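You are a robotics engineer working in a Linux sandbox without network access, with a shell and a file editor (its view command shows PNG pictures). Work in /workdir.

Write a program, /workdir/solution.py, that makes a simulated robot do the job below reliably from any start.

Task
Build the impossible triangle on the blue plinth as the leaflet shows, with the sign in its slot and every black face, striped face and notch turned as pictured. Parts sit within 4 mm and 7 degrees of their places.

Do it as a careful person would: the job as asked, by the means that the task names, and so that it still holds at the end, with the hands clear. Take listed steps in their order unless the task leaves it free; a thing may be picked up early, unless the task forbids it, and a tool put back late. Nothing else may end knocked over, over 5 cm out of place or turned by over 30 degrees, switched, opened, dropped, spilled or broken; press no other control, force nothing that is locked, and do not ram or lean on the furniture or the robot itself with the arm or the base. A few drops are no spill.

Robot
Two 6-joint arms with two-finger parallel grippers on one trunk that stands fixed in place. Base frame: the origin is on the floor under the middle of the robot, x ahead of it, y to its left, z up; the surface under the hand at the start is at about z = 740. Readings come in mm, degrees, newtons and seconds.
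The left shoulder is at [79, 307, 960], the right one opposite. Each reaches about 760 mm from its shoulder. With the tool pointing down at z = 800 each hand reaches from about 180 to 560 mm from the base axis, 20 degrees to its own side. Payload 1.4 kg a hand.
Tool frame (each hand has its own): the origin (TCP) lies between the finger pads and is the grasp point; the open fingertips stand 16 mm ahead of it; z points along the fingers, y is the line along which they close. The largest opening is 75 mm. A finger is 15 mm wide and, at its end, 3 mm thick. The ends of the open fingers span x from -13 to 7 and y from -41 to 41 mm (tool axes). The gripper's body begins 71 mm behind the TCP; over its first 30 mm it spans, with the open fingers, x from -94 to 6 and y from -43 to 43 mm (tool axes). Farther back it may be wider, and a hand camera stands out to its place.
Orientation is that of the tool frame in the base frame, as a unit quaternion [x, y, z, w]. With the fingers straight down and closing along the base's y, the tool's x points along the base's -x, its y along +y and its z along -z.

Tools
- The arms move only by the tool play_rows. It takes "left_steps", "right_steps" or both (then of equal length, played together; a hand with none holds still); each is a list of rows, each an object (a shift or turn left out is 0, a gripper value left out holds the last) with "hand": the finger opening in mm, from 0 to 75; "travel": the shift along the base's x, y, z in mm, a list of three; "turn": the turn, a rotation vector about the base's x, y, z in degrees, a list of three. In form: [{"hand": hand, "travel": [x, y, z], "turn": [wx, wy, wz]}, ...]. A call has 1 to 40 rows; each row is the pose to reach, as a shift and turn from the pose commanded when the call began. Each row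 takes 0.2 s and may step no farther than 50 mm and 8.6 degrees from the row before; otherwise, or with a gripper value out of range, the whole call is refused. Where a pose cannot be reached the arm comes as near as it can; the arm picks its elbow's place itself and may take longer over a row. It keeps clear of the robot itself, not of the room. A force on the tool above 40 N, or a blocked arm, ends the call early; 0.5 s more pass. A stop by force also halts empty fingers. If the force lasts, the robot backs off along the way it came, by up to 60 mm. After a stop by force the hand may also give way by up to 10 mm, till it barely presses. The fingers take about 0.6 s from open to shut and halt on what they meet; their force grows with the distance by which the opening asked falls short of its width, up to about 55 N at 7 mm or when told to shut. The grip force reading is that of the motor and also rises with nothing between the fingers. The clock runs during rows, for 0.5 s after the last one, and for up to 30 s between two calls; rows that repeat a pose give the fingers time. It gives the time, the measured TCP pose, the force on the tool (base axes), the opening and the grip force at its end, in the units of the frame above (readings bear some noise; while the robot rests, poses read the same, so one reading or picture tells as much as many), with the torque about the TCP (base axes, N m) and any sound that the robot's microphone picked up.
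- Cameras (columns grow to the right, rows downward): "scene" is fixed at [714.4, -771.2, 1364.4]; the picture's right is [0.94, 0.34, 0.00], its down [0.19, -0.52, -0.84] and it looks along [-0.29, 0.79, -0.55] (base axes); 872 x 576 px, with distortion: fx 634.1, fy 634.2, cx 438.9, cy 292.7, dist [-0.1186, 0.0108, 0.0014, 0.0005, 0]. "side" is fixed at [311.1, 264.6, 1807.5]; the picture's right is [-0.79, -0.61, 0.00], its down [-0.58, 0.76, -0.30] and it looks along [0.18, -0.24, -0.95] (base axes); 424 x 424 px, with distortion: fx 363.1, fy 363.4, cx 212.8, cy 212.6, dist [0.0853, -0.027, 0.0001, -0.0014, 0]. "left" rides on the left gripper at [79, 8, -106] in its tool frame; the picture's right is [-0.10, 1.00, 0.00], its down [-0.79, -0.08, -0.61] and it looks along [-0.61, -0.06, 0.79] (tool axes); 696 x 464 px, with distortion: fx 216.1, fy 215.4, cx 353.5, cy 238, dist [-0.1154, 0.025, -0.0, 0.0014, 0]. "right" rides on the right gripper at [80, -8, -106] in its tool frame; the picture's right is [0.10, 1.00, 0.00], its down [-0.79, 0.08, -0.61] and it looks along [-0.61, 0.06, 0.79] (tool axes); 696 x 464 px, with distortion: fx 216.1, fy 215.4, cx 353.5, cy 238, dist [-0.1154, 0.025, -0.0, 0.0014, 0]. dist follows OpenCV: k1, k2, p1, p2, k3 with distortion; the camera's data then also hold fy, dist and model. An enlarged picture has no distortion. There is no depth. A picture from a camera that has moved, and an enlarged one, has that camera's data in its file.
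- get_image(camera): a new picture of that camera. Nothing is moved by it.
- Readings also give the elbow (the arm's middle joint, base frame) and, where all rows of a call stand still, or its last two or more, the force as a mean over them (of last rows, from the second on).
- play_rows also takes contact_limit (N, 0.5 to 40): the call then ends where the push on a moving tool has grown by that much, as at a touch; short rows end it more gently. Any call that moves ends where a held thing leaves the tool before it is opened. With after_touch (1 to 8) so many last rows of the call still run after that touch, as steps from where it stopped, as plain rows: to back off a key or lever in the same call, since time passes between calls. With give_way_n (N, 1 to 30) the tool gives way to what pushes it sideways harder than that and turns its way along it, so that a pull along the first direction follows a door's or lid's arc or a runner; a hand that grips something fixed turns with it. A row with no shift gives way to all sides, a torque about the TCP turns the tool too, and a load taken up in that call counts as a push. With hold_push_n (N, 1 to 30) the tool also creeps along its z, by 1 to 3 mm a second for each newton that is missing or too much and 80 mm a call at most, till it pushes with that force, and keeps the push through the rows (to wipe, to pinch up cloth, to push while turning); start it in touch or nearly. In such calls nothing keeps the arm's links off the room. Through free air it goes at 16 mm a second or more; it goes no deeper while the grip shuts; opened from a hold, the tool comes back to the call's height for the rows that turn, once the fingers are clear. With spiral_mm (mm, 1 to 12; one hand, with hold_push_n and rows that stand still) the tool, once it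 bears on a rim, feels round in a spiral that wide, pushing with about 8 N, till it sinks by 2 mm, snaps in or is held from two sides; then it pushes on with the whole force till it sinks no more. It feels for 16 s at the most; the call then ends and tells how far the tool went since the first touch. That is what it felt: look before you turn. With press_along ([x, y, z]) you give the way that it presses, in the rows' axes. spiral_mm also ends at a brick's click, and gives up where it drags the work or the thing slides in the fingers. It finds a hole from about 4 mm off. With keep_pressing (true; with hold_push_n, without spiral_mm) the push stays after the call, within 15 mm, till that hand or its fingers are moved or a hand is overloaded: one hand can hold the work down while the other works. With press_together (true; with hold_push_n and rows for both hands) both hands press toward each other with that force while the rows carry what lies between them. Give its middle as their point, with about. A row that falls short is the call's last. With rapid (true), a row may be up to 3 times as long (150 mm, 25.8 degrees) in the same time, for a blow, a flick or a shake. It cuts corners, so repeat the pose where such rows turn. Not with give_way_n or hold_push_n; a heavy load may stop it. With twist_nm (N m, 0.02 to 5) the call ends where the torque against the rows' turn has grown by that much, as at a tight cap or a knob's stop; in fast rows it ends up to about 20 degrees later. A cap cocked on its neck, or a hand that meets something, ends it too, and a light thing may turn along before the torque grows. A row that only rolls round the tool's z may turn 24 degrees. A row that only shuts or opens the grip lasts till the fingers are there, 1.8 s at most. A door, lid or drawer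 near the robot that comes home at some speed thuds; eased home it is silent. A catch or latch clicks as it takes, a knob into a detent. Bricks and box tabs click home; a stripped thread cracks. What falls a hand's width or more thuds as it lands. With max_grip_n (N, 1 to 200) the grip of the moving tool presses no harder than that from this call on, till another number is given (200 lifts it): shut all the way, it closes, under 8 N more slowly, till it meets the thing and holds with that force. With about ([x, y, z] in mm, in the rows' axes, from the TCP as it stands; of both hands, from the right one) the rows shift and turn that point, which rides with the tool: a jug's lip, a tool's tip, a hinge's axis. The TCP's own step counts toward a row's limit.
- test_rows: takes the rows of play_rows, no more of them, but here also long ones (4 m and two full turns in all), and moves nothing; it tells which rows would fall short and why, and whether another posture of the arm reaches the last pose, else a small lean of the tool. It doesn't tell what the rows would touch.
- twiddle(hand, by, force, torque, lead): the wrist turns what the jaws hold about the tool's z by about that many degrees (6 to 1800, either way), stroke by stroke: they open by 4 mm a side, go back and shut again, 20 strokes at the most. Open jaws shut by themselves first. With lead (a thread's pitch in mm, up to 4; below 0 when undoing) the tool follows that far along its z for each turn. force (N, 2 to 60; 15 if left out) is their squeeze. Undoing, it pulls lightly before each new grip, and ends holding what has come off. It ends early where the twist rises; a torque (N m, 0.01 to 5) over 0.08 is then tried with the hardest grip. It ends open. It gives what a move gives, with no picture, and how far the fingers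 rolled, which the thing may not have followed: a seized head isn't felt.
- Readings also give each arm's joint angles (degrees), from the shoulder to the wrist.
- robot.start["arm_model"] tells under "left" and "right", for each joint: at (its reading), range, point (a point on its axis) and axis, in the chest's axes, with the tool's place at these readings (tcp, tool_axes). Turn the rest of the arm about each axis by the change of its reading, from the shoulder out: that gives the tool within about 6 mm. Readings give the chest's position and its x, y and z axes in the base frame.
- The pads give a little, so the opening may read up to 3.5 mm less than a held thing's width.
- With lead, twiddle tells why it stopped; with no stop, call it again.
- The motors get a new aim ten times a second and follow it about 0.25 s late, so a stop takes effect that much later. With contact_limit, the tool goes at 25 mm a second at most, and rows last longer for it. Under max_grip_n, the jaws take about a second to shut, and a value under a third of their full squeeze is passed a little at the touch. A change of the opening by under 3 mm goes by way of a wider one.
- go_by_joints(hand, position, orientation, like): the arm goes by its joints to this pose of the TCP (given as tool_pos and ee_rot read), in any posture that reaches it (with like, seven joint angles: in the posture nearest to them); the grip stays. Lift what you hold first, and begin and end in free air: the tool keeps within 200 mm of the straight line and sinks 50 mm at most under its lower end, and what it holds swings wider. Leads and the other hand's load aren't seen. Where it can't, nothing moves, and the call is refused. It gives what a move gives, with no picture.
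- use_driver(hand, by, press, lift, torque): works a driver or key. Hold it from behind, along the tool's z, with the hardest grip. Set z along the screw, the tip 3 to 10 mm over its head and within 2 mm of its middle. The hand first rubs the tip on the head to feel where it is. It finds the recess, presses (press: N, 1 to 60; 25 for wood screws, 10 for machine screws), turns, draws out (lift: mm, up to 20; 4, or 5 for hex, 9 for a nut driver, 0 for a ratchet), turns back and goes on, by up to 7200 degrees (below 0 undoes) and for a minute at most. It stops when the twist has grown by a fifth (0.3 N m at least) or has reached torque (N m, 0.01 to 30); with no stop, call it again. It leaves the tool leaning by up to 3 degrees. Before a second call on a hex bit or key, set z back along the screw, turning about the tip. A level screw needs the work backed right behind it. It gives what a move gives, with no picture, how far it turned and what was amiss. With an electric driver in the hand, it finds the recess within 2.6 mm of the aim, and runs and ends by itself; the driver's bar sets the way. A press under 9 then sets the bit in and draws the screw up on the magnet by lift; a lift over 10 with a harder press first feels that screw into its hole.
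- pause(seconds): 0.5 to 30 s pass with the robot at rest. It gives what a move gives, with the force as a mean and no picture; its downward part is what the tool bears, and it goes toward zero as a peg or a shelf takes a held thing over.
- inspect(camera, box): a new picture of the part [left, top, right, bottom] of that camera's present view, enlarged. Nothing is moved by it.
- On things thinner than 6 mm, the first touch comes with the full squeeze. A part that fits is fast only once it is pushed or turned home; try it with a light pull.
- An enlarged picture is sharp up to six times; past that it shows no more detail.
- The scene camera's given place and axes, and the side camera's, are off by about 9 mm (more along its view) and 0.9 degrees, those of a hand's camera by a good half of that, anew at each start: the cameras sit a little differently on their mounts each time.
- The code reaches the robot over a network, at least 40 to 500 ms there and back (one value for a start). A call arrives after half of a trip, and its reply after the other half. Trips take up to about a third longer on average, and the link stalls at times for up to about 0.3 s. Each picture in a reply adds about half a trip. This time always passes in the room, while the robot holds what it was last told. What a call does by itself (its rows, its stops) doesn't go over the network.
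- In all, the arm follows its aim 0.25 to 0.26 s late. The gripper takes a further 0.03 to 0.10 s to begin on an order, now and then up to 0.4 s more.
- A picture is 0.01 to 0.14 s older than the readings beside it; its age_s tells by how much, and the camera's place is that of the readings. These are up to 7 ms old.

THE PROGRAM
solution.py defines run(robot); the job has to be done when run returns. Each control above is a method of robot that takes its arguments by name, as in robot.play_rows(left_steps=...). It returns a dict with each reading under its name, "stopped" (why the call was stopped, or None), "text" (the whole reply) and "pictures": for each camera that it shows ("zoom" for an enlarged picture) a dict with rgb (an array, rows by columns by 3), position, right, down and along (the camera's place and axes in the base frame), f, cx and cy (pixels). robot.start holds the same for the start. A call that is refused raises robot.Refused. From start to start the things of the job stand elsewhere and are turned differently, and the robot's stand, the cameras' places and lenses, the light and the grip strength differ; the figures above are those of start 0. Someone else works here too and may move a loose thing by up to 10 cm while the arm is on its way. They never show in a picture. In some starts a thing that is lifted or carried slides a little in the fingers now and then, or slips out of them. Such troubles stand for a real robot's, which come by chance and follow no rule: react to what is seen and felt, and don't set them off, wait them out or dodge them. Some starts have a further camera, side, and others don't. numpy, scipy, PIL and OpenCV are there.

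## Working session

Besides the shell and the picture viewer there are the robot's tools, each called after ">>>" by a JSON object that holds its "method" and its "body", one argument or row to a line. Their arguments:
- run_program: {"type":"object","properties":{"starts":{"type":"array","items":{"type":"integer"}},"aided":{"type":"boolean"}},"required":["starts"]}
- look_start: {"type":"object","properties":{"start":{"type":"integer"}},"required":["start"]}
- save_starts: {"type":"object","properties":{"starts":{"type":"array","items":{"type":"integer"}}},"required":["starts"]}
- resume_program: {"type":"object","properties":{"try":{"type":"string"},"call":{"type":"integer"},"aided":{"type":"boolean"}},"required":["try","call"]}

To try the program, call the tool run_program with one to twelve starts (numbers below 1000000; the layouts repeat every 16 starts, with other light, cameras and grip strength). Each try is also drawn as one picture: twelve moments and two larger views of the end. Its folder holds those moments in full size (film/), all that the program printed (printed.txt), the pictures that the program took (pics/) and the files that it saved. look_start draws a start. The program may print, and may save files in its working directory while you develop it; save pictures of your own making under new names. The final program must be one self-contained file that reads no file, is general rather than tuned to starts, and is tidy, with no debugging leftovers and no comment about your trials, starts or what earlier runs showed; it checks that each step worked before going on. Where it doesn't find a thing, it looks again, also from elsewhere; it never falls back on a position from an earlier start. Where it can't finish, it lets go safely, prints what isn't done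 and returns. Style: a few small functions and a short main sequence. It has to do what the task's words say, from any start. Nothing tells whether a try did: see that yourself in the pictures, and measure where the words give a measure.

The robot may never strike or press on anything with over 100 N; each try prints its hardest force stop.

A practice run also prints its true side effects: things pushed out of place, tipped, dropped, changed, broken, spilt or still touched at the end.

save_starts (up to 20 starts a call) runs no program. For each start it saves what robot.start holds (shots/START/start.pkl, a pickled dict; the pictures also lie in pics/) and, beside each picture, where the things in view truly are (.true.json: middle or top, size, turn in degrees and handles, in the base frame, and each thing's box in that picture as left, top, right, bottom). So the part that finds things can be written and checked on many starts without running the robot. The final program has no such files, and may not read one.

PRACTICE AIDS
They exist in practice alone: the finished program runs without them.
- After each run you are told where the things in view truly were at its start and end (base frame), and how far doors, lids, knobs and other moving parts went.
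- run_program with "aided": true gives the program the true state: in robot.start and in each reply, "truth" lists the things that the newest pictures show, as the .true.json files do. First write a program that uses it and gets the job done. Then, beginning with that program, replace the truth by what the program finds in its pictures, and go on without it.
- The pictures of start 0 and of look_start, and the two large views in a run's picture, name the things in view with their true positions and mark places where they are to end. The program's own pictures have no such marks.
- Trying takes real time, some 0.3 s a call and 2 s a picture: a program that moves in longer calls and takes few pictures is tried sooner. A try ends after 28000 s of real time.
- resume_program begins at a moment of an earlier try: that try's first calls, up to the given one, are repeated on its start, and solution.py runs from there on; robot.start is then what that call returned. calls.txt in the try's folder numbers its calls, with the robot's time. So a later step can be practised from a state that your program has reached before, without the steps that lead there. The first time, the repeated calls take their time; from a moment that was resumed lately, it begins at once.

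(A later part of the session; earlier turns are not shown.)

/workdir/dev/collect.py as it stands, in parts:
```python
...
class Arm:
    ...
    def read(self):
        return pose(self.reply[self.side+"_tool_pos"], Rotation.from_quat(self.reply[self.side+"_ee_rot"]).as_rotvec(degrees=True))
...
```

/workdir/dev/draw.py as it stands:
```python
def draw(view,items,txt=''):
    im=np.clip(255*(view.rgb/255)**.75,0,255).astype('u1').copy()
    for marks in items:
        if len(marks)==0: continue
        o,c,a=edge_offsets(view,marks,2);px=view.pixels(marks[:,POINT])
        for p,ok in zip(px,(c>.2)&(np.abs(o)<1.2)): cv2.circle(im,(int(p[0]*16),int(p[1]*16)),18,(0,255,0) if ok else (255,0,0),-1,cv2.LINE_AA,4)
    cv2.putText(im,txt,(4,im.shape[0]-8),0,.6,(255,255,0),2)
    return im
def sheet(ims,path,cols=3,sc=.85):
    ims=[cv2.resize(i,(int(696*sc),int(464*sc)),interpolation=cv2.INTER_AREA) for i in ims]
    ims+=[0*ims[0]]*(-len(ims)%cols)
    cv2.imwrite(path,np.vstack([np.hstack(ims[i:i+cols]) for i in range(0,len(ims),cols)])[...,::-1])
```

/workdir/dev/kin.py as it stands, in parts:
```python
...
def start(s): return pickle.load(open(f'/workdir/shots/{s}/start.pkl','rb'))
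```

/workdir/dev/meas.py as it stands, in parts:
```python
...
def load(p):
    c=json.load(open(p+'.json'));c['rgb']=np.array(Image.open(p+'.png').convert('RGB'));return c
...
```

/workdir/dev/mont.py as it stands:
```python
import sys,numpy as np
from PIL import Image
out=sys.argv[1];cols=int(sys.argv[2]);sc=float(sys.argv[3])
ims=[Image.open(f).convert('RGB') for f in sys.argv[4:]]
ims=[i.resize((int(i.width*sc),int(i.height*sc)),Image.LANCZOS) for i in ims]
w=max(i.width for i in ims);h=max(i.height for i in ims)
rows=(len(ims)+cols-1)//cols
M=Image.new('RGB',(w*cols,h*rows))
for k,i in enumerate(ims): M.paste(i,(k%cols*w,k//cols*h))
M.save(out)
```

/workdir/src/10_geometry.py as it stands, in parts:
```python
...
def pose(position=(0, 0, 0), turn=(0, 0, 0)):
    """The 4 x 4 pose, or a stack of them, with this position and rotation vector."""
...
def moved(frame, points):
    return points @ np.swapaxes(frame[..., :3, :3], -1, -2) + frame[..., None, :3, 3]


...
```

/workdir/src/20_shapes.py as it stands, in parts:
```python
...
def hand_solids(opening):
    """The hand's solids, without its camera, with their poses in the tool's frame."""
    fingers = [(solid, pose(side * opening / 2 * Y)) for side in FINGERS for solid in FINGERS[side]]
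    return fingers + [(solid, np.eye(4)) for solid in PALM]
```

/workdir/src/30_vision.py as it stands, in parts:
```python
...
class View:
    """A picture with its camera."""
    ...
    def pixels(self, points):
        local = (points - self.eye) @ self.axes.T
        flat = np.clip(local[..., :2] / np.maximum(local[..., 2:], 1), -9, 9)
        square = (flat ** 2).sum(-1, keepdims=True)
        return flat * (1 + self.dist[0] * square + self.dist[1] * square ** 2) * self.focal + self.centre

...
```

View /workdir/start0/pics/000_scene.png

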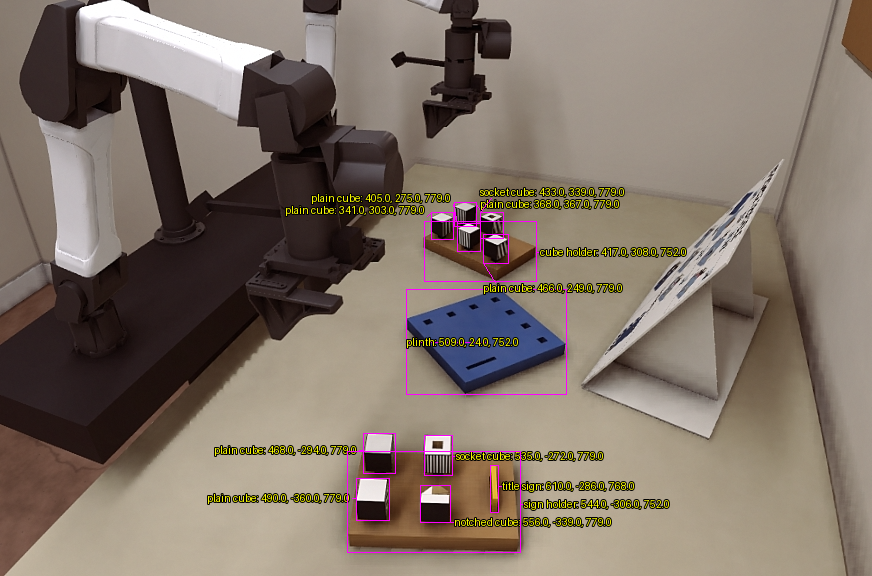

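```bash
cd /workdir && ls -la view pics && cat dev/leaf.py && ls runs/003_start4 runs/003_start4/pics runs/004_start4/pics runs/008_start2 runs/008_start2/pics && cat dev/tab.py dev/meas.py dev/grip.py
```

```text
pics:
total 8
drwxr-xr-x 2 agent agent 4096 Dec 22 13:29 .
drwxr-xr-x 9 agent agent 4096 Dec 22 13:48 ..

view:
total 12456
drwxr-xr-x 2 agent agent    4096 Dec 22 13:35 .
drwxr-xr-x 9 agent agent    4096 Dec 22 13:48 ..
-rw-r--r-- 1 agent agent 1442559 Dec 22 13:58 a.png
-rw-r--r-- 1 agent agent 2120693 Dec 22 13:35 b.png
-rw-r--r-- 1 agent agent 2284292 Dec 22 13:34 scenes0.png
-rw-r--r-- 1 agent agent 2242436 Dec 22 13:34 scenes1.png
-rw-r--r-- 1 agent agent 2303541 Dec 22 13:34 scenes2.png
-rw-r--r-- 1 agent agent 2340797 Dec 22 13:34 scenes3.png
import pickle,numpy as np,cv2,glob
from PIL import Image
out=[];sg=[]
for s in (2,9,13):
    r=pickle.load(open(f'runs/008_start{s}/leaf.pkl','rb'));c=r['pictures']['zoom'];lf=r['lf'];print(lf)
    a=np.radians(lf['yaw']);u=np.array([np.cos(a),np.sin(a),0]);t=np.radians(lf['tilt'] or 55);v=np.array([-np.sin(a)*np.cos(t),np.cos(a)*np.cos(t),np.sin(t)])
    x,y=np.meshgrid(np.arange(-200,200,.66),np.arange(170,-170,-.66))
    d=lf['centre']+x[...,None]*u+y[...,None]*v-c['position'];w=d@c['along']
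    out.append(cv2.remap(c['rgb'],(c['cx']+c['f']*(d@c['right'])/w).astype('f4'),(c['cy']+c['f']*(d@c['down'])/w).astype('f4'),2))
    sg.append(cv2.resize(np.array(Image.open(sorted(glob.glob(f'runs/008_start{s}/pics/*zoom.png'))[0]).convert('RGB')),(out[-1].shape[1],400)))
Image.fromarray(np.vstack([np.hstack(out),np.hstack(sg)])).save('view/a.png')
runs/003_start4:
calls.txt
film
film.png
pics
printed.txt
solution.py
z_a.png
z_all.png
z_b.png
z_c.png
z_d.png
z_h1.png
z_h2.png
z_pl.png

runs/003_start4/pics:
000_left.json
000_left.png
000_right.json
000_right.png
000_scene.json
000_scene.png
000_side.json
000_side.png
001_zoom.json
001_zoom.png
002_zoom.json
002_zoom.png
003_zoom.json
003_zoom.png
004_zoom.json
004_zoom.png
005_zoom.json
005_zoom.png
006_zoom.json
006_zoom.png
007_zoom.json
007_zoom.png
009_zoom.json
009_zoom.png

runs/004_start4/pics:
000_left.json
000_left.png
000_right.json
000_right.png
000_scene.json
000_scene.png
000_side.json
000_side.png
006_right.json
006_right.png
007_zoom.json
007_zoom.png
012_left.json
012_left.png
017_left.json
017_left.png
018_zoom.json
018_zoom.png

runs/008_start2:
calls.txt
film
film.png
leaf.pkl
pics
printed.txt
solution.py

runs/008_start2/pics:
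000_left.json
000_left.png
000_right.json
000_right.png
000_scene.json
000_scene.png
000_side.json
000_side.png
001_zoom.json
001_zoom.png
004_right.json
004_right.png
005_zoom.json
005_zoom.png
import json,pickle,numpy as np,cv2
from PIL import Image
ims=[]
for s in range(16):
    st=pickle.load(open(f'shots/{s}/start.pkl','rb'))
    T={}
    things=[]
    for c in st['pictures']:
        for t in json.load(open(f'shots/{s}/pics/000_{c}.true.json'))['things']:
            k=(t['name'],tuple(t['centre']))
            if k not in T: T[k]=t
    print('== start',s,list(st['pictures']),st['pictures']['scene']['position'],st['pictures']['scene']['rgb'].shape,st['pictures']['scene']['f'], st['pictures']['left']['f'], st['pictures']['left']['rgb'].shape)
    H={t['name']:t for t in T.values() if t['name'] in('plinth','cube holder','sign holder')}
    for n,h in H.items(): print('  ',n,h['centre'],h['yaw'],h['size'])
    for t in T.values():
        if t['name'] in H: continue
        h=min([H['cube holder'],H['sign holder']],key=lambda h:np.linalg.norm(np.subtract(h['centre'],t['centre'])))
        a=np.radians(h['yaw']);d=np.subtract(t['centre'],h['centre'])
        print('      ',t['name'],h['name'],np.round([d[0]*np.cos(a)+d[1]*np.sin(a),-d[0]*np.sin(a)+d[1]*np.cos(a),d[2]]),(t['yaw']-h['yaw'])%360,t['size'])
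    ims.append(st['pictures']['scene']['rgb'])
for k in range(4):
    a=[cv2.resize(i,(872,576)) for i in ims[4*k:4*k+4]]
    Image.fromarray(np.vstack([np.hstack(a[:2]),np.hstack(a[2:])])).save(f'view/scenes{k}.png')
import numpy as np,cv2,json
from PIL import Image
def load(p):
    c=json.load(open(p+'.json'));c['rgb']=np.array(Image.open(p+'.png').convert('RGB'));return c
def refine(img,quad,ch=1,r=4):
    g=img[...,ch].astype('f4');q=np.array(quad,float)
    for it in range(3):
        L=[]
        for a,b in zip(q,np.roll(q,-1,0)):
            d=(b-a)/np.linalg.norm(b-a);n=np.array([-d[1],d[0]]);P=a+np.linspace(.1,.9,40)[:,None]*(b-a);s=np.arange(-r,r+.01,.25)
            U=(P[:,None]+s[None,:,None]*n).astype('f4');v=cv2.remap(g,U[...,0],U[...,1],cv2.INTER_CUBIC);gr=np.abs(np.gradient(v,axis=1))**3
            o=(gr*s).sum(1)/gr.sum(1);vx,vy,x,y=cv2.fitLine((P+o[:,None]*n).astype('f4'),cv2.DIST_HUBER,0,.01,.01).ravel();L.append(np.cross([x,y,1],[x+vx,y+vy,1]))
        q=np.array([np.cross(L[i-1],L[i]) for i in range(4)]);q=q[:,:2]/q[:,2:];r=2
    return q
c=load('runs/003_start4/pics/009_zoom')
q=refine(c['rgb'],[(110,71),(648,25),(772,461),(176,520)],2)
S=8;H=cv2.getPerspectiveTransform(q.astype('f4'),np.float32([(0,0),(184,0),(184,184),(0,184)])*S)
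top=cv2.warpPerspective(c['rgb'],H,(184*S,184*S),flags=cv2.INTER_CUBIC)
for x,y,a,b in [(-66,-66,7,7),(-66,-22,7,7),(-66,22,7,7),(-66,66,7,7),(-22,-66,7,7),(22,-66,7,7),(66,-66,7,7),(44,66,26,3.7)]:
    r=refine(top,[((y+92+j*b)*S,(x+92+i*a)*S) for i,j in((-1,-1),(-1,1),(1,1),(1,-1))],2,24)/S-92
    print(np.round(r.mean(0)[::-1],2),np.round([(r[2:,1]-r[:2,1]).mean(),(r[1:3,0].mean()-r[[0,3],0].mean())],2))
def rect(c,q,n=480,m=40):
    H=cv2.getPerspectiveTransform(np.float32(q),np.float32([(m,m),(n+m,m),(n+m,n+m),(m,n+m)]));return cv2.warpPerspective(c['rgb'],H,(n+2*m,n+2*m),flags=cv2.INTER_CUBIC)
c=load('runs/006_start0/pics/020_zoom')
a=cv2.resize(c['rgb'][240:440,310:510],None,fx=4,fy=4,interpolation=cv2.INTER_CUBIC)
c=load('runs/004_start4/pics/007_zoom')
b=cv2.resize(c['rgb'][50:210,180:340],None,fx=5,fy=5,interpolation=cv2.INTER_CUBIC)
cv2.imwrite('view/a.png',np.hstack([a,b])[...,::-1])
c=load('runs/006_start0/pics/020_zoom');v=c['rgb'][358:363,325:495,1].mean(0);print(np.round(v).astype(int))
print(np.round(c['rgb'][390:395,372:442,0].mean(0)).astype(int))
print(cv2.perspectiveTransform(np.float32([[(634,295),(655,294),(688,420),(666,422)]]),H)[0][:,::-1]/S-92)
for x,y,a,b in [(38.5,66,25.4,3.4)]:
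    q=cv2.perspectiveTransform(np.float32([[(634,295),(655,294),(688,420),(666,422)]]),H)[0]
    r=refine(top,q,2,6)/S-92
    print(np.round(r.mean(0)[::-1],2),np.round([(r[2:,1]-r[:2,1]).mean(),(r[1:3,0].mean()-r[[0,3],0].mean())],2))
import pickle,numpy as np,cv2
from scipy.spatial.transform import Rotation as Rot
out=[]
for n,ax,off,rng in (('gy32',0,-5,(-110,120)),('gx32',1,0,(-60,60))):
    r=pickle.load(open(f'runs/005_start0/{n}.pkl','rb'));c=r['pictures']['zoom'];rd=r['read']
    p=np.array(rd['right_tool_pos']);R=Rot.from_quat(rd['right_ee_rot']).as_matrix();print(rd['right_gripper_width'])
    S=5;a,z=np.meshgrid(np.arange(rng[0],rng[1],1/S),np.arange(-145,30,1/S))
    P=np.zeros(a.shape+(3,));P[...,ax]=a;P[...,1-ax]=off;P[...,2]=z
    d=P@R.T+p-c['position'];w=d@c['along']
    im=cv2.remap(c['rgb'],(c['cx']+c['f']*(d@c['right'])/w).astype('f4'),(c['cy']+c['f']*(d@c['down'])/w).astype('f4'),1)
    im=(255*(im/255)**.6).astype('u1')
    for v in range(rng[0],rng[1],10):
        x=(v-rng[0])*S;im[::3,x]=(0,255,0);cv2.putText(im,str(v),(x+1,12),0,.4,(255,255,0),1)
    for v in range(-140,30,10):
        y=(v+145)*S;im[y,::3]=(0,255,0);cv2.putText(im,str(v),(1,y-2),0,.4,(255,255,0),1)
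    out.append(im)
cv2.imwrite('view/a.png',np.hstack(out)[...,::-1])
```

```bash
cd /workdir && python3 dev/mont.py view/a.png 2 1.0 runs/003_start4/z_a.png runs/003_start4/z_b.png runs/003_start4/z_c.png runs/003_start4/z_d.png; ls runs/006_start0 runs/006_start0/pics; cat runs/006_start0/calls.txt | head -80
```

```text
runs/006_start0:
calls.txt
film
film.png
pics
printed.txt
s00.pkl
s01.pkl
s02.pkl
s03.pkl
s04.pkl
s05.pkl
s06.pkl
s07.pkl
s08.pkl
s09.pkl
s10.pkl
s11.pkl
s12.pkl
s13.pkl
s14.pkl
s15.pkl
s16.pkl
solution.py

runs/006_start0/pics:
000_left.json
000_left.png
000_right.json
000_right.png
000_scene.json
000_scene.png
000_side.json
000_side.png
003_right.json
003_right.png
004_zoom.json
004_zoom.png
008_right.json
008_right.png
009_zoom.json
009_zoom.png
010_zoom.json
010_zoom.png
012_right.json
012_right.png
014_zoom.json
014_zoom.png
015_zoom.json
015_zoom.png
018_right.json
018_right.png
019_zoom.json
019_zoom.png
020_zoom.json
020_zoom.png
026_right.json
026_right.png
027_zoom.json
027_zoom.png
028_zoom.json
028_zoom.png
031_right.json
031_right.png
032_zoom.json
032_zoom.png
033_zoom.json
033_zoom.png
1 2.2 s play_rows
2 3.3 s play_rows
3 3.7 s get_image
4 4.3 s inspect
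5 6.6 s play_rows
6 7.8 s play_rows
7 8.2 s get_image
8 8.8 s inspect
9 9.4 s inspect
10 11.3 s play_rows
11 11.7 s get_image
12 12.3 s inspect
13 12.9 s inspect
14 16.8 s play_rows
15 17.3 s get_image
16 17.9 s inspect
17 18.4 s inspect
18 21.8 s play_rows
19 22.9 s play_rows
20 24.2 s play_rows
21 25.4 s play_rows
22 25.8 s get_image
23 26.4 s inspect
24 26.9 s inspect
25 45.7 s play_rows
26 46.1 s get_image
27 46.6 s inspect
28 47.2 s inspect
```

View /workdir/view/a.png

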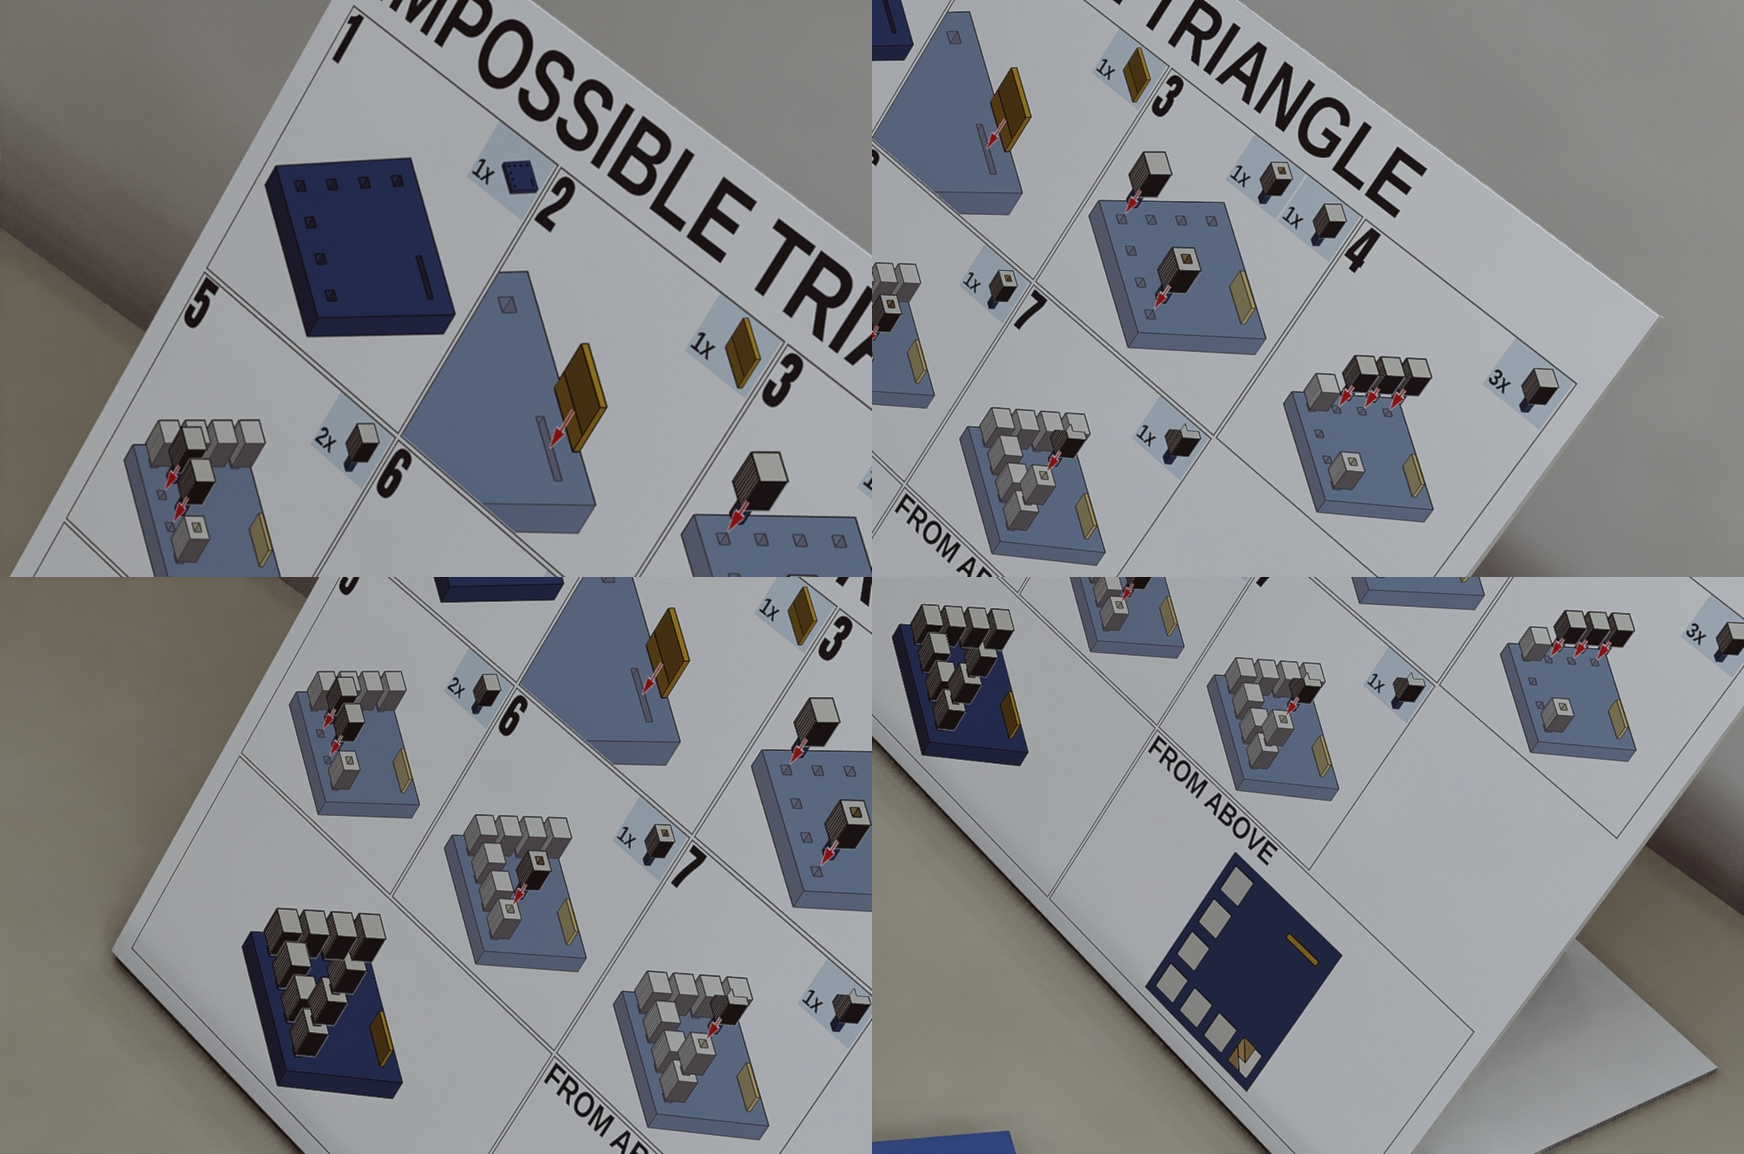

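```bash
cd /workdir && cat dev/sysid.py && sed -n '/^def run/,$p' runs/007_start0/solution.py && ls runs/007_start0 && python3 dev/sysid.py 0 2>&1 | head -70
```

```text
import pickle,numpy as np,sys
np.set_printoptions(precision=2,suppress=True,linewidth=200)
for f in sys.argv[1:]:
    log=pickle.load(open(f,'rb'));print(f)
    for j in range(6):
        L=[l for l in log if l[0]==f'j{j}']
        if not L: continue
        q0=L[-1][1][j]
        print(j,np.array([l[2][j]-q0 for l in L]))
    for m in sorted({l[0] for l in log if l[0][0]!='j'}):
        L=[l for l in log if l[0]==m];e=np.array([l[2]-l[1] for l in L]);p=np.array([l[4]-l[3] for l in L])
        print(m,e.mean(0),e.std(0),p.mean(0),p.std(0),np.diff([l[-1] for l in L]).mean().round(1))
def run(robot):
    R=A(robot,'right');K=Kin(robot.start,'right')
    T=things(robot.start);get=lambda n:[t for t in T if t['name']==n][0]
    P=get('plinth');Rp=rot([0,0,np.radians(P['yaw'])]);W=lambda x:Rp@np.array(x,float)+P['centre']
    cp,cR=R.p,R.R;log=[]
    def play(qs,tag):
        nonlocal cp,cR
        rows=[]
        for q in qs:
            p,M=K.fk(q);rows.append(dict(travel=list(p-cp),turn=list(np.degrees(rotvec(M@cR.T)))))
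        r=R.play(rows);cp,cR=p,M
        log.append((tag,np.degrees(q),np.array(r['right_joint angles'])[[0,1,3,4,5,6]],p,R.p,r['right_force'],r['time']))
    p,M=W([22,-66,80]),down(P['yaw']+180,25)
    R.rel(p-cp,np.degrees(rotvec(M@cR.T)));cp,cR=p,M
    q0=K.ik(p,M)[0]
    for j in range(6):
        for v in [1,2,3,2,1,0,-1,-2,-3,-2,-1,0]:
            play([q0+np.eye(6)[j]*np.radians(v*(.3 if j<3 else .6))],f'j{j}')
    rng=np.random.default_rng(0)
    for mode,n,per in (('a',16,1),('b',32,2),('c',39,1)):
        for i in range(8):
            q=q0+np.radians(rng.normal(0,.25,6))
            amp=np.radians([.8,.8,.8,1.2,1.2,1.2])
            play([q+amp*(1-k/n)*(-1)**(k//per) for k in range(n+1)],mode)
    pickle.dump(log,open('log.pkl','wb'))
calls.txt
film
film.png
log.pkl
pics
printed.txt
solution.py
Traceback (most recent call last):
  File "/workdir/dev/sysid.py", line 4, in <module>
    log=pickle.load(open(f,'rb'));print(f)
                    ~~~~^^^^^^^^
FileNotFoundError: [Errno 2] No such file or directory: '0'
```

```bash
cd /workdir && python3 dev/mont.py view/a.png 3 0.9 runs/006_start0/pics/{004,009,014,019,020,027}_zoom.png; python3 -c "
import pickle;s=pickle.load(open('shots/0/start.pkl','rb'));print(s['arm_model']['right'])"
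```

```text
{'at': [4.51, 16.4, 0.0, 89.54, 74.07, 89.56, 4.46], 'range': [[-148.0, 173.0], [-88.0, 118.0], [0.0, 0.0], [2.0, 175.0], [-88.0, 88.0], [2.0, 178.0], [-118.0, 118.0]], 'point': [[60.0, -300.0, -40.9], [79.9, -298.4, 0.0], [79.9, -298.4, 0.0], [154.3, -292.5, 253.3], [405.5, -272.7, 243.7], [444.9, -269.6, 169.7], [405.5, -272.5, 134.4]], 'axis': [[0.0, 0.0, 1.0], [-0.0786, 0.9969, 0.0], [0.0, 0.0, 0.0], [-0.0786, 0.9969, 0.0], [-0.0786, 0.9969, 0.0], [-0.9969, -0.0786, 0.0001], [-0.0007, 0.0077, -1.0]], 'slides': [False, False, False, False, False, False, False], 'tcp': [361.4, -271.5, 3.4], 'tool_axes': [[-1.0, -0.0008, 0.0007], [-0.0008, 1.0, 0.0077], [-0.0007, 0.0077, -1.0]]}
```

View /workdir/view/a.png

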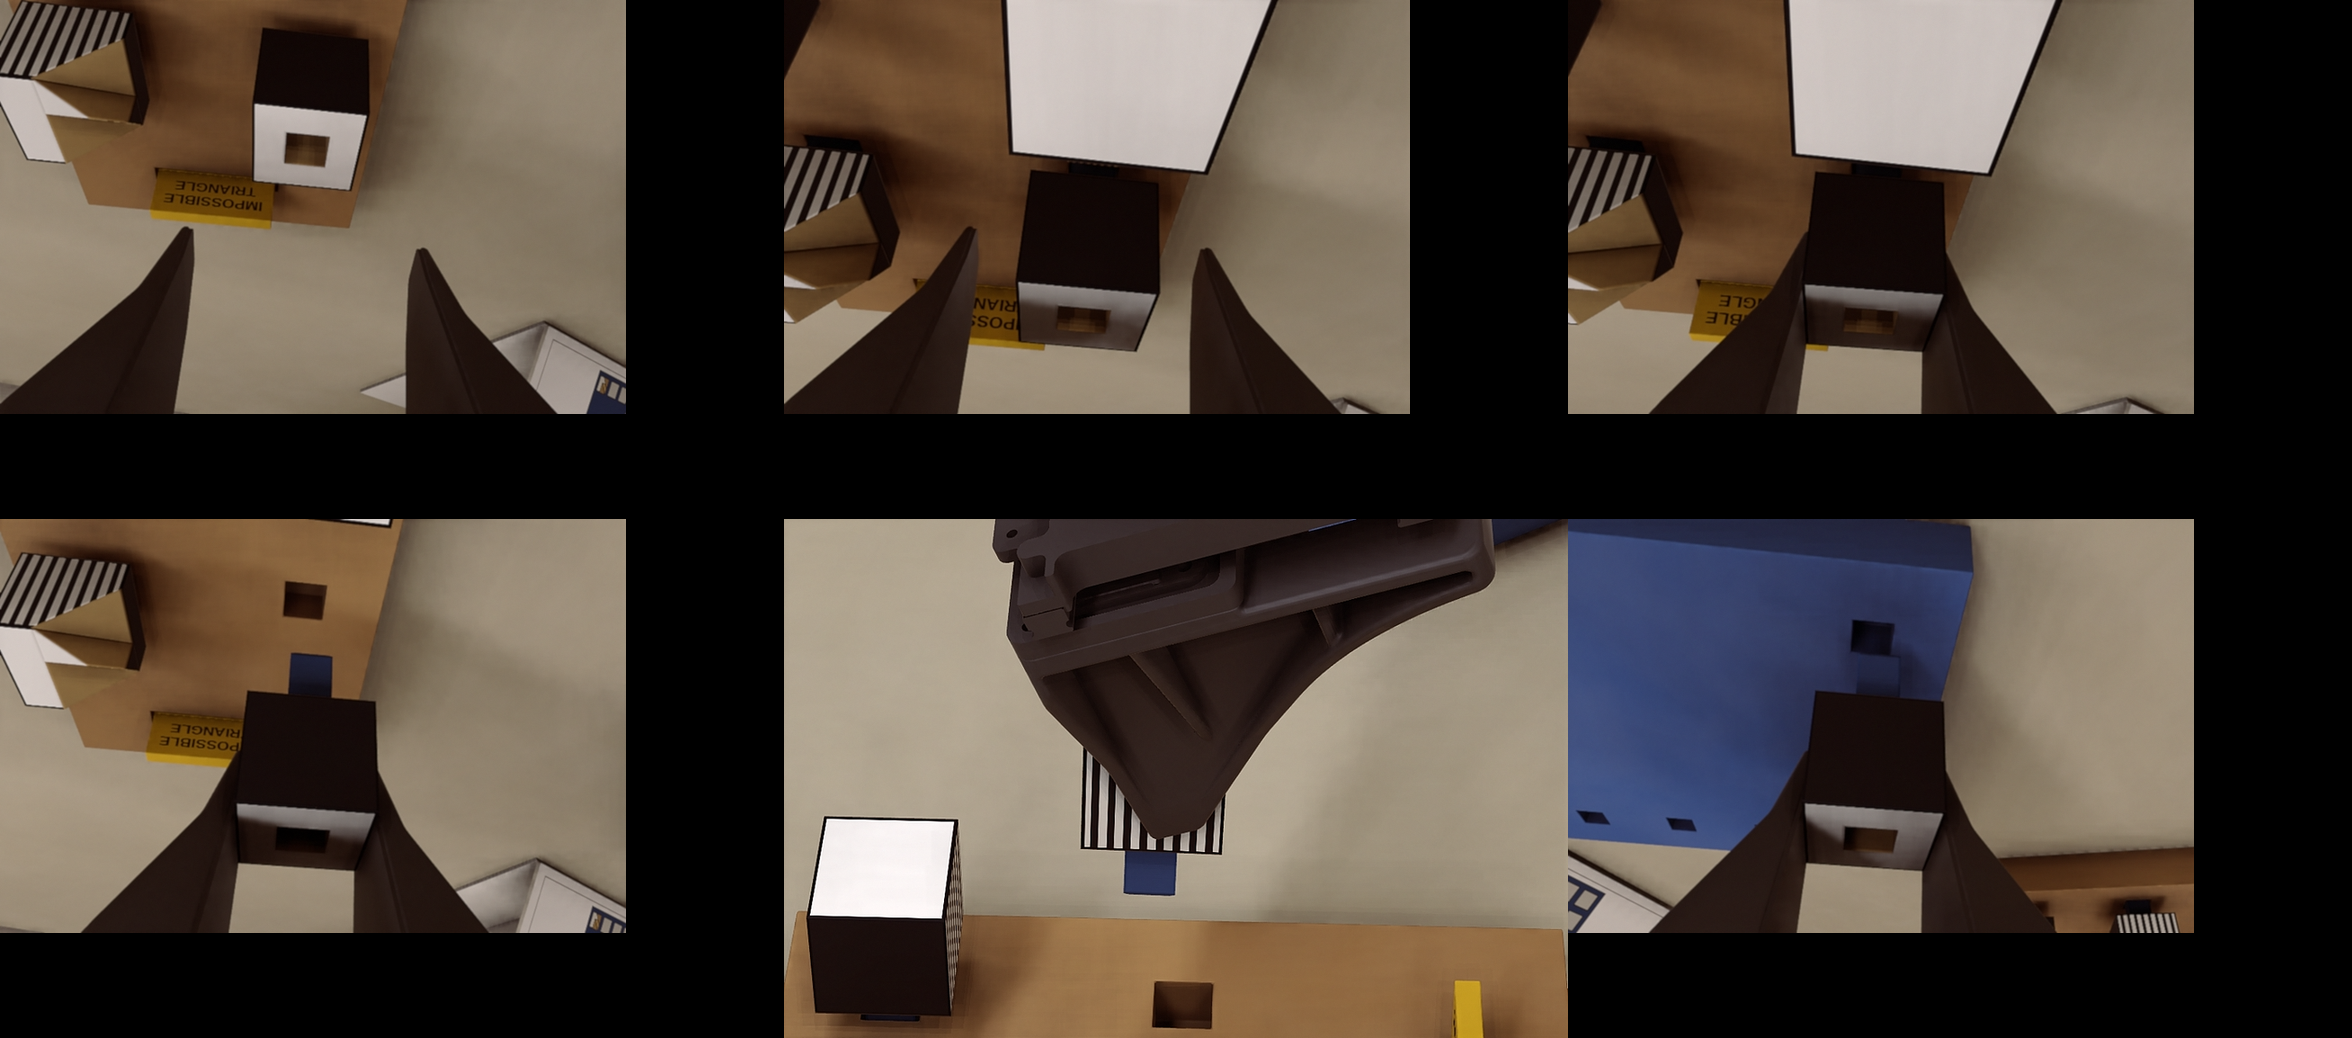

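```bash
cd /workdir && python3 dev/sysid.py runs/007_start0/log.pkl runs/007_start5/log.pkl; cat dev/base.py
```

```text
runs/007_start0/log.pkl
0 [ 0.25  0.35  0.75  0.55  0.45  0.15 -0.05 -0.25 -0.55 -0.55 -0.25 -0.15]
1 [-0.51 -0.11 -0.01 -0.01 -0.01 -0.01 -0.01 -0.11 -0.11 -0.11 -0.11 -0.11]
2 [ 0.17  0.27  0.67  0.57  0.17  0.17 -0.23 -0.43 -0.93 -0.73 -0.33  0.07]
3 [ 0.37  0.77  2.07  1.77  1.27  0.37 -0.33 -0.63 -1.43 -1.33 -1.13 -0.03]
4 [ 0.48  0.98  1.68  1.38  1.08  0.58 -0.12 -0.92 -0.92 -0.92 -0.92 -0.22]
5 [ 0.21  0.91  1.11  1.21  0.91  0.11 -0.19 -0.99 -1.69 -1.49 -1.19 -0.39]
a [ 0.04  0.08  0.02  0.1   0.12 -0.03] [0.08 0.09 0.24 0.23 0.06 0.05] [-0.39 -0.36 -0.85] [0.54 0.77 1.06] 4.3
b [ 0.04  0.12  0.05  0.2   0.06 -0.03] [0.06 0.16 0.2  0.18 0.09 0.09] [-0.93 -0.71 -1.55] [0.53 0.62 1.97] 7.5
c [-0.    0.1  -0.02  0.16  0.08 -0.02] [0.06 0.09 0.2  0.18 0.1  0.09] [-0.48 -0.39 -0.85] [0.51 0.52 0.97] 8.9
runs/007_start5/log.pkl
0 [ 0.03  0.23  0.63  0.53  0.33  0.13 -0.07 -0.37 -0.67 -0.57 -0.47 -0.27]
1 [-0.34 -0.34  0.16  0.16  0.16  0.06  0.06  0.06 -0.04  0.06  0.06  0.06]
2 [ 0.28  0.78  0.78  0.68  0.68  0.58 -0.22 -0.22 -0.72 -0.62  0.08 -0.02]
3 [ 0.11  1.01  1.91  1.21  1.01  0.61 -0.19 -0.59 -1.09 -1.39 -0.99  0.01]
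4 [ 0.35  0.75  1.35  1.25  0.85  0.25 -0.35 -1.05 -1.55 -1.55 -0.95 -0.35]
5 [ 0.29  0.99  1.19  1.19  0.79  0.09 -0.21 -0.91 -1.61 -1.61 -1.01 -0.51]
a [ 0.04  0.01  0.1   0.05  0.1  -0.03] [0.05 0.11 0.16 0.17 0.06 0.11] [-0.72 -0.33 -0.64] [0.58 0.57 0.89] 4.1
b [-0.    0.09  0.11  0.14  0.   -0.09] [0.06 0.17 0.12 0.13 0.08 0.12] [-0.94 -0.66 -1.34] [0.44 0.35 1.34] 7.3
c [0.01 0.06 0.05 0.07 0.08 0.  ] [0.05 0.1  0.2  0.15 0.09 0.12] [-0.57 -0.39 -0.91] [0.43 0.23 0.81] 8.7
import numpy as np, pickle, os
from scipy.spatial.transform import Rotation as Rot
from PIL import Image
np.set_printoptions(precision=2,suppress=True,linewidth=200)
def down(h,pitch=0):
    return Rot.from_euler('z',h,degrees=True).as_matrix()@Rot.from_euler('y',-pitch,degrees=True).as_matrix()@np.diag([-1.,1,-1])
class A:
    def __init__(s,robot,side): s.r=robot;s.side=side;s.last=robot.start
    @property
    def p(s): return np.array(s.last[s.side+'_tool_pos'])
    @property
    def R(s): return Rot.from_quat(s.last[s.side+'_ee_rot']).as_matrix()
    def play(s,rows,**k):
        s.last=s.r.play_rows(**{s.side+'_steps':rows},**k);return s.last
    def rel(s,d,w=(0,0,0),hand=None,step=30,hold=0,**k):
        d=np.array(d,float);w=np.array(w,float)
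        n=int(max(1,np.ceil(np.linalg.norm(d)/step),np.ceil(np.linalg.norm(w)/8)))
        rows=[dict(travel=list(d*(i+1)/n),turn=list(w*(i+1)/n)) for i in range(n)]
        rows+=[dict(rows[-1]) for _ in range(hold)]
        if hand is not None:
            for r in rows:r['hand']=hand
        return s.play(rows,**k)
    def to(s,p,R,**k):
        r=s.rel(np.array(p)-s.p,Rot.from_matrix(R@s.R.T).as_rotvec(degrees=True),**k)
        print(s.side,'to',np.array(p),'err',s.p-p,Rot.from_matrix(s.R@R.T).as_rotvec(degrees=True),'F',r[s.side+'_force'],r['stopped'],r['time'])
        return r
def save(name,r):
    pickle.dump(dict(r),open(name+'.pkl','wb'))
```

```bash
cd /workdir && python3 dev/feas.py P $(seq 0 15) | sed 's/ pick//; s/\.\./:/g; s/  */ /g; s/\. /,/; s/\.\]/]/; s/: /:/g' | awk '{ if ($1!=p) printf "\n== %s\n", $1; p=$1; $1=""; print }' | head -190
```

```text
 plain [341,303] l0:-40:10 l90:-30:52 l180:-37:65 r180:45:65
 socke [ 535,-272] r0:0:65 r90:-40:27 r270:-22:65
 plain [368,367] l0:-35:65 l90:-40:65 l270:-37:-15
 plain [ 468,-294] l0:65:65 r0:-37:65 r90:-15:65 r180:-40:22
 plain [405,275] l0:-27:65 l90:-37:65 l270:-40:17 r90:47:65
 plain [ 490,-360] r0:-25:65 r90:-10:65 r180:-37:2
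 plain [466,249] l0:-40:25 l90:-15:40 l180:-37:65 r180:52:65
 socke [433,339] l0:-37:-2 l90:-22:65 l180:-37:65
 notch [ 556,-339] r0:-2:65 r90:5:65 r180:-37:10
 sign [ 610,-286] r0:37:65 r90:17:37 r180:-40:-20

== 1
 plain [488,218] l0:-40:65 l90:-10:65 l180:-37:32 r180:60:60
 socke [ 449,-190] l0:50:65 l270:42:60 r0:-15:65 r90:-40:65 r270:-37:22
 plain [487,288] l0:-10:65 l90:-40:47 l270:-37:55
 plain [ 379,-188] l0:27:65 l90:37:65 r0:-37:15 r90:-27:65 r180:-40:65
 plain [558,219] l0:7:65 l90:-37:27 l270:-7:65
 plain [ 377,-258] l0:45:65 r0:-40:32 r90:-30:60 r180:-37:55
 plain [625,220] l90:22:40
 socke [557,289] l0:-30:52 l90:5:65 l180:-40:42
 notch [ 447,-260] l0:60:65 r0:-40:37 r90:-17:65 r180:-37:60
 sign [ 515,-226] r0:-40:35 r90:-5:37 r180:-35:65

== 2
 plain [385,185] l0:-30:65 l90:-30:65 l270:-40:-20 r90:27:65 r180:65:65
 socke [ 546,-268] r0:2:65 r90:-5:65 r270:-37:-12
 plain [345,242] l0:-37:65 l180:-40:-35 l270:-37:65 r0:35:65 r90:65:65
 plain [ 483,-237] l90:55:65 r0:-37:-27 r90:-15:65 r180:-22:65
 plain [442,225] l0:-25:65 l270:-25:65 r0:42:65
 plain [ 453,-300] r0:-40:2 r90:-20:65 r180:-35:65
 plain [497,264] l0:-17:65 l90:-12:40
 socke [402,282] l0:-37:65 l90:-32:65 l180:-40:-27 r90:52:65
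 notch [ 516,-331] r0:-40:12 r90:-5:65 r180:-22:65
 sign [ 591,-328] r0:-40:5 r90:12:37 r180:15:65

== 3
 plain [345,193] l0:-40:65 l90:-30:65 r90:25:65 r180:30:65
 socke [ 468,-287] r0:-17:65 r90:-30:65 r270:-37:-2
 plain [316,257] l0:-37:55 l90:-40:-5 l270:-37:65 r0:40:65 r90:45:65
 plain [ 405,-256] l90:50:65 r0:-37:-12 r90:-30:65 r180:-40:65
 plain [409,221] l0:-27:65 l90:-37:-25 l270:-35:65 r0:40:65 r90:62:65
 plain [ 375,-319] r0:-40:12 r90:-32:65 r180:-37:65
 plain [470,248] l0:-27:65 l90:-15:40 l180:-40:-12
 socke [381,285] l0:-37:65 l90:-32:65 l180:-40:5 r90:55:65
 notch [ 437,-350] r0:-40:20 r90:-20:65 r180:-37:65
 sign [ 513,-348] r0:-40:17 r90:-7:37 r180:-25:65

== 4
 plain [395,196] l0:-40:65 l90:-27:65 l180:-37:-10 r90:35:65 r180:40:60
 socke [ 509,-286] r0:-7:65 r90:-35:65 r270:-37:30
 plain [377,264] l0:-32:65 l90:-40:12 l270:-37:65 r0:55:65 r90:55:65
 plain [ 440,-273] r0:-37:25 r90:-20:65 r180:-40:65
 plain [462,215] l0:-15:65 l90:-37:0 l270:-30:65 r0:50:65
 plain [ 427,-342] r0:-40:42 r90:-20:65 r180:-37:55
 plain [527,232] l0:-15:65 l90:-2:40 l180:-40:10
 socke [444,282] l0:-37:65 l90:-20:65 l180:-40:20
 notch [ 496,-355] r0:-40:45 r90:-7:65 r180:-37:57
 sign [ 569,-333] r0:-40:27 r90:7:37 r180:-7:62

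== 5
 plain [479,301] l0:-40:37 l90:-12:65 l180:-37:62
 socke [ 387,-259] l270:42:65 r0:-27:65 r90:-40:27 r270:-37:62
 plain [489,370] l0:-10:65 l90:-32:65 l270:-37:22
 plain [ 321,-283] l0:40:65 r0:-40:60 r90:-37:45 r180:-40:20
 plain [548,291] l0:2:65 l90:-27:65 l270:-40:37
 plain [ 344,-348] l0:57:65 r0:-40:65 r90:-37:60 r180:-40:0
 plain [614,281] l90:20:40
 socke [558,360] l0:-37:22 l90:5:65 l180:-5:65
 notch [ 410,-325] l0:62:65 r0:-40:65 r90:-27:65 r180:-37:7
 sign [ 462,-269] l0:57:65 r0:-40:65 r90:-17:37 r180:-40:25

== 6
 plain [402,350] l0:-40:-2 l90:-27:65 l180:-37:65
 socke [ 503,-271] r0:-7:65 r90:-40:52 r270:-37:50
 plain [427,415] l0:-25:65 l90:-30:65
 plain [ 434,-274] l0:57:65 r0:-37:47 r90:-20:65 r180:-40:50
 plain [467,325] l0:-15:65 l90:-32:65 l270:-40:7
 plain [ 437,-344] r0:-40:62 r90:-20:65 r180:-37:35
 plain [530,301] l0:-40:15 l90:-2:40 l180:-17:65
 socke [492,390] l0:-37:-20 l90:-10:65 l180:-20:65
 notch [ 507,-341] r0:-40:65 r90:-7:65 r180:-37:40
 sign [ 572,-303] r0:-12:50 r90:7:37 r180:-32:32

== 7
 plain [418,292] l0:-40:2 l90:-25:65 l180:-37:65 r180:52:65
 socke [ 389,-189] l0:65:65 l270:27:65 r0:-25:65 r90:-40:55 r270:-37:37
 plain [451,354] l0:-20:65 l90:-27:65 l270:-37:-30
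 plain [ 321,-204] l0:22:65 r0:-37:32 r90:-37:47 r180:-40:52
 plain [480,259] l0:-12:65 l90:-32:65 l270:-40:12 r90:55:65
 plain [ 336,-273] l0:40:65 r0:-40:50 r90:-37:47 r180:-37:35
 plain [539,228] l0:-40:17 l90:2:40 l180:-12:60
 socke [512,321] l0:-37:-12 l90:-7:65 l180:-17:65
 notch [ 404,-258] l0:45:65 r0:-40:52 r90:-25:65 r180:-37:40
 sign [ 462,-209] l0:45:65 r0:-40:50 r90:-15:37 r180:-40:52

== 8
 plain [483,292] l0:-40:65 l90:-12:65 l180:-37:27
 socke [ 491,-246] l0:57:65 r0:-15:65 r90:-17:65
 plain [468,360] l0:-12:65 l90:-40:42 l270:-37:57
 plain [ 432,-208] l90:37:65 r90:-27:65 r180:-25:65
 plain [552,308] l0:5:65 l90:-37:30 l270:-15:65
 plain [ 394,-267] l90:47:65 r0:-40:-30 r90:-32:65 r180:-37:65
 plain [617,323] l90:20:40
 socke [536,376] l0:-37:60 l90:2:65 l180:-40:45
 notch [ 453,-305] r0:-40:-15 r90:-20:65 r180:-30:65
 sign [ 528,-312] r0:-40:-17 r90:-5:37 r180:-12:65

== 9
 plain [499,304] l0:-17:65 l90:-12:65
 socke [ 477,-248] l270:52:65 r0:-12:65 r90:-40:5 r270:-30:65
 plain [457,360] l0:-17:65 l90:-40:-2 l270:-32:65
 plain [ 417,-285] l0:50:65 r0:-37:65 r90:-27:65 r180:-40:-2
 plain [555,346] l0:5:65 l90:-37:-22 l270:0:65
 plain [ 454,-344] r0:-27:65 r90:-22:65
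 plain [608,386] l0:27:65 l90:20:40 l180:-40:-7
 socke [513,402] l0:-17:65 l90:-5:65 l180:-40:7
 notch [ 513,-307] r0:-15:65 r90:-7:65 r180:-40:-22
 sign [ 552,-242] r0:-5:65 r90:5:37 r180:-40:2

== 10
 plain [433,260] l0:-40:65 l90:-20:65 l180:-37:22 r180:65:65
 socke [ 466,-166] l0:42:65 l270:42:60 r0:-12:65 r90:-30:65 r270:-40:12
 plain [421,329] l0:-22:65 l90:-40:40 l270:-37:55
 plain [ 396,-160] l0:25:65 l90:27:65 r0:-37:2 r90:-25:65 r180:-40:65
 plain [502,272] l0:-7:65 l90:-37:30 l270:-35:65
 plain [ 391,-230] l0:40:65 l90:55:65 r0:-40:22 r90:-27:65 r180:-37:65
 plain [568,284] l0:-2:65 l90:7:40 l180:-40:22
 socke [490,341] l0:-37:57 l90:-10:65 l180:-40:45
 notch [ 461,-235] l0:60:65 r0:-40:30 r90:-15:65 r180:-40:65
 sign [ 530,-206] r0:-40:27 r90:0:37 r180:-20:65

== 11
 plain [348,348] l0:-40:-20 l90:-30:65 l180:-37:65 r180:60:65
 socke [ 371,-229] l270:32:65 r0:-32:65 r90:-40:7 r270:-37:65
 plain [382,409] l0:-37:65 l90:-35:65
 plain [ 315,-271] l0:35:65 r0:-37:65 r90:-37:50 r180:-40:0
 plain [410,314] l0:-27:65 l90:-37:65 l270:-40:-7 r90:57:65
 plain [ 357,-327] l0:55:65 r0:-40:65 r90:-37:65 r180:-37:-32
 plain [468,282] l0:-40:2 l90:-15:40 l180:-32:65 r180:60:65
 socke [444,375] l90:-22:65 l180:-27:65
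 notch [ 413,-285] l0:50:65 r0:-37:65 r90:-27:65 r180:-37:-17
 sign [ 445,-216] l0:40:65 r0:-37:65 r90:-20:37 r180:-40:7

== 12
 plain [528,287] l0:-12:65 l90:-5:65 l180:-37:-17
 socke [ 431,-292] l270:57:65 r0:-22:65 r90:-40:17 r270:-37:65
 plain [493,347] l0:-10:65 l90:-40:7 l270:-27:65
 plain [ 365,-316] l0:52:65 r0:-37:65 r90:-35:62 r180:-40:10
 plain [589,322] l0:12:65 l90:-37:-5 l270:15:65
 plain [ 388,-382] r0:-40:65 r90:-30:65 r180:-37:-12
 plain [647,356] l0:55:65 l90:27:40
 socke [554,382] l0:-2:65 l90:5:65 l180:-40:15
 notch [ 454,-358] r0:-32:65 r90:-17:65 r180:-37:-2
 sign [ 505,-303] r0:-27:65 r90:-10:37 r180:-40:15

== 13
 plain [419,246] l0:-32:65 l90:-27:65 l180:-37:-37 r90:47:65
 socke [ 512,-197] l270:50:65 r0:-2:65 r90:-40:30 r270:-30:65
 plain [383,306] l0:-32:65 l90:-40:0 l270:-37:65 r0:60:65
 plain [ 449,-229] l0:45:65 r0:-37:65 r90:-17:65 r180:-40:25
 plain [479,281] l0:-15:65 l90:-37:-17 l270:-25:65
 plain [ 480,-291] l0:65:65 r0:-30:65 r90:-12:65 r180:-37:5
 plain [537,315] l0:-10:65 l90:0:40 l180:-40:-5
 socke [444,341] l0:-37:65 l90:-20:65 l180:-40:7
 notch [ 543,-260] r0:-10:65 r90:2:65 r180:-37:15
 sign [ 587,-199] r0:22:55 r90:15:37 r180:-37:-2

== 14
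 plain [485,237] l0:-40:65 l90:-10:65 l180:-37:35 r180:65:65
 socke [ 441,-283] r0:-20:65 r90:-40:65 r270:-40:15
 plain [483,307] l0:-12:65 l90:-40:50 l270:-37:52
 plain [ 375,-262] l0:55:65 l90:52:65 r0:-37:7 r90:-32:65 r180:-40:65
 plain [555,239] l0:5:65 l90:-37:30 l270:-15:65
 plain [ 353,-328] r0:-40:27 r90:-35:52 r180:-37:57
 plain [622,241] l90:22:40
 socke [553,309] l0:-37:52 l90:5:65 l180:-40:47
 notch [ 420,-349] r0:-40:32 r90:-22:65 r180:-40:62
 sign [ 494,-336] r0:-40:30 r90:-10:37 r180:-40:65

== 15
 plain [456,351] l90:-20:65 l180:-25:65
 socke [ 479,-201] l270:45:65 r0:-10:65 r90:-40:40 r270:-37:62
 plain [492,411] l0:-12:65 l90:-12:65
 plain [ 413,-226] l0:37:65 r0:-37:60 r90:-22:65 r180:-40:35
 plain [516,315] l0:-7:65 l90:-15:65 l270:-40:-25
 plain [ 438,-291] l0:57:65 r0:-40:65 r90:-20:65 r180:-37:17
 plain [573,280] l0:-40:-10 l90:10:40 l180:7:65
 socke [552,375] l90:2:65 l180:2:65
 notch [ 503,-267] l0:65:65 r0:-32:65 r90:-7:65 r180:-37:22
 sign [ 554,-210] r0:-10:55 r90:5:37 r180:-40:30
```

```bash
cd /workdir && cat > dev/fing.py <<'EOF'
import sys,pickle,glob;sys.path.insert(0,'dev')
from kin import truth,start
exec(''.join(open(f).read() for f in sorted(glob.glob('src/[1-4]0*.py'))+['dev/draw.py']))
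ims=[]
for s in (1,2,8,9,11,15):
    D=pickle.load(open(f'runs/009_start{s}/data.pkl','rb'))
    for sd in('left','right'):
        d=[d for d in D if d['side']==sd and d['board']!='plinth'][-1]
        c=d['pic'];c['rgb']=cv2.imdecode(c['rgb'],1);v=View(c);r=d['reply']
        tool=pose(r[sd+'_tool_pos'],Rotation.from_quat(r[sd+'_ee_rot']).as_rotvec(degrees=True))
        im=cv2.resize((255*(c['rgb']/255)**.6).astype('u1'),None,fx=1.5,fy=1.5,interpolation=2)
        for q,L in hand_solids(r[sd+'_gripper_width'])[:8]:
            for p in v.pixels(moved(tool@L,q.points)): cv2.circle(im,(int(p[0]*1.5),int(p[1]*1.5)),1,(0,255,0),-1)
        ims.append(im[330:,200:860]);print(s,sd,r[sd+'_gripper_width'],moved(inv(tool),v.eye[None]).round(1),v.focal)
cv2.imwrite('view/a.png',np.vstack([np.hstack(ims[i:i+3]) for i in range(0,12,3)])[...,::-1])
EOF
python3 dev/fing.py
```

```text
1 left 52.2 [[  79.5    8.6 -106.1]] [298. 298.]
1 right 52.1 [[  79.7   -7.1 -106.4]] [298. 298.]
2 left 52.1 [[  79.     9.4 -106.3]] [298. 298.]
2 right 52.0 [[  79.7   -6.7 -106.6]] [298. 298.]
8 left 52.2 [[  79.8    8.9 -106.2]] [298. 298.]
8 right 52.3 [[  80.5   -7.3 -106.7]] [298. 298.]
9 left 52.1 [[  76.3    7.  -103.4]] [298. 298.]
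9 right 51.9 [[  78.6   -7.7 -106.6]] [298. 298.]
11 left 52.0 [[  78.5    7.8 -106.4]] [298. 298.]
11 right 51.9 [[  79.3   -8.5 -106.2]] [298. 298.]
15 left 52.1 [[  78.1    7.8 -106.1]] [298. 298.]
15 right 51.8 [[  79.    -8.2 -106.6]] [298. 298.]
```

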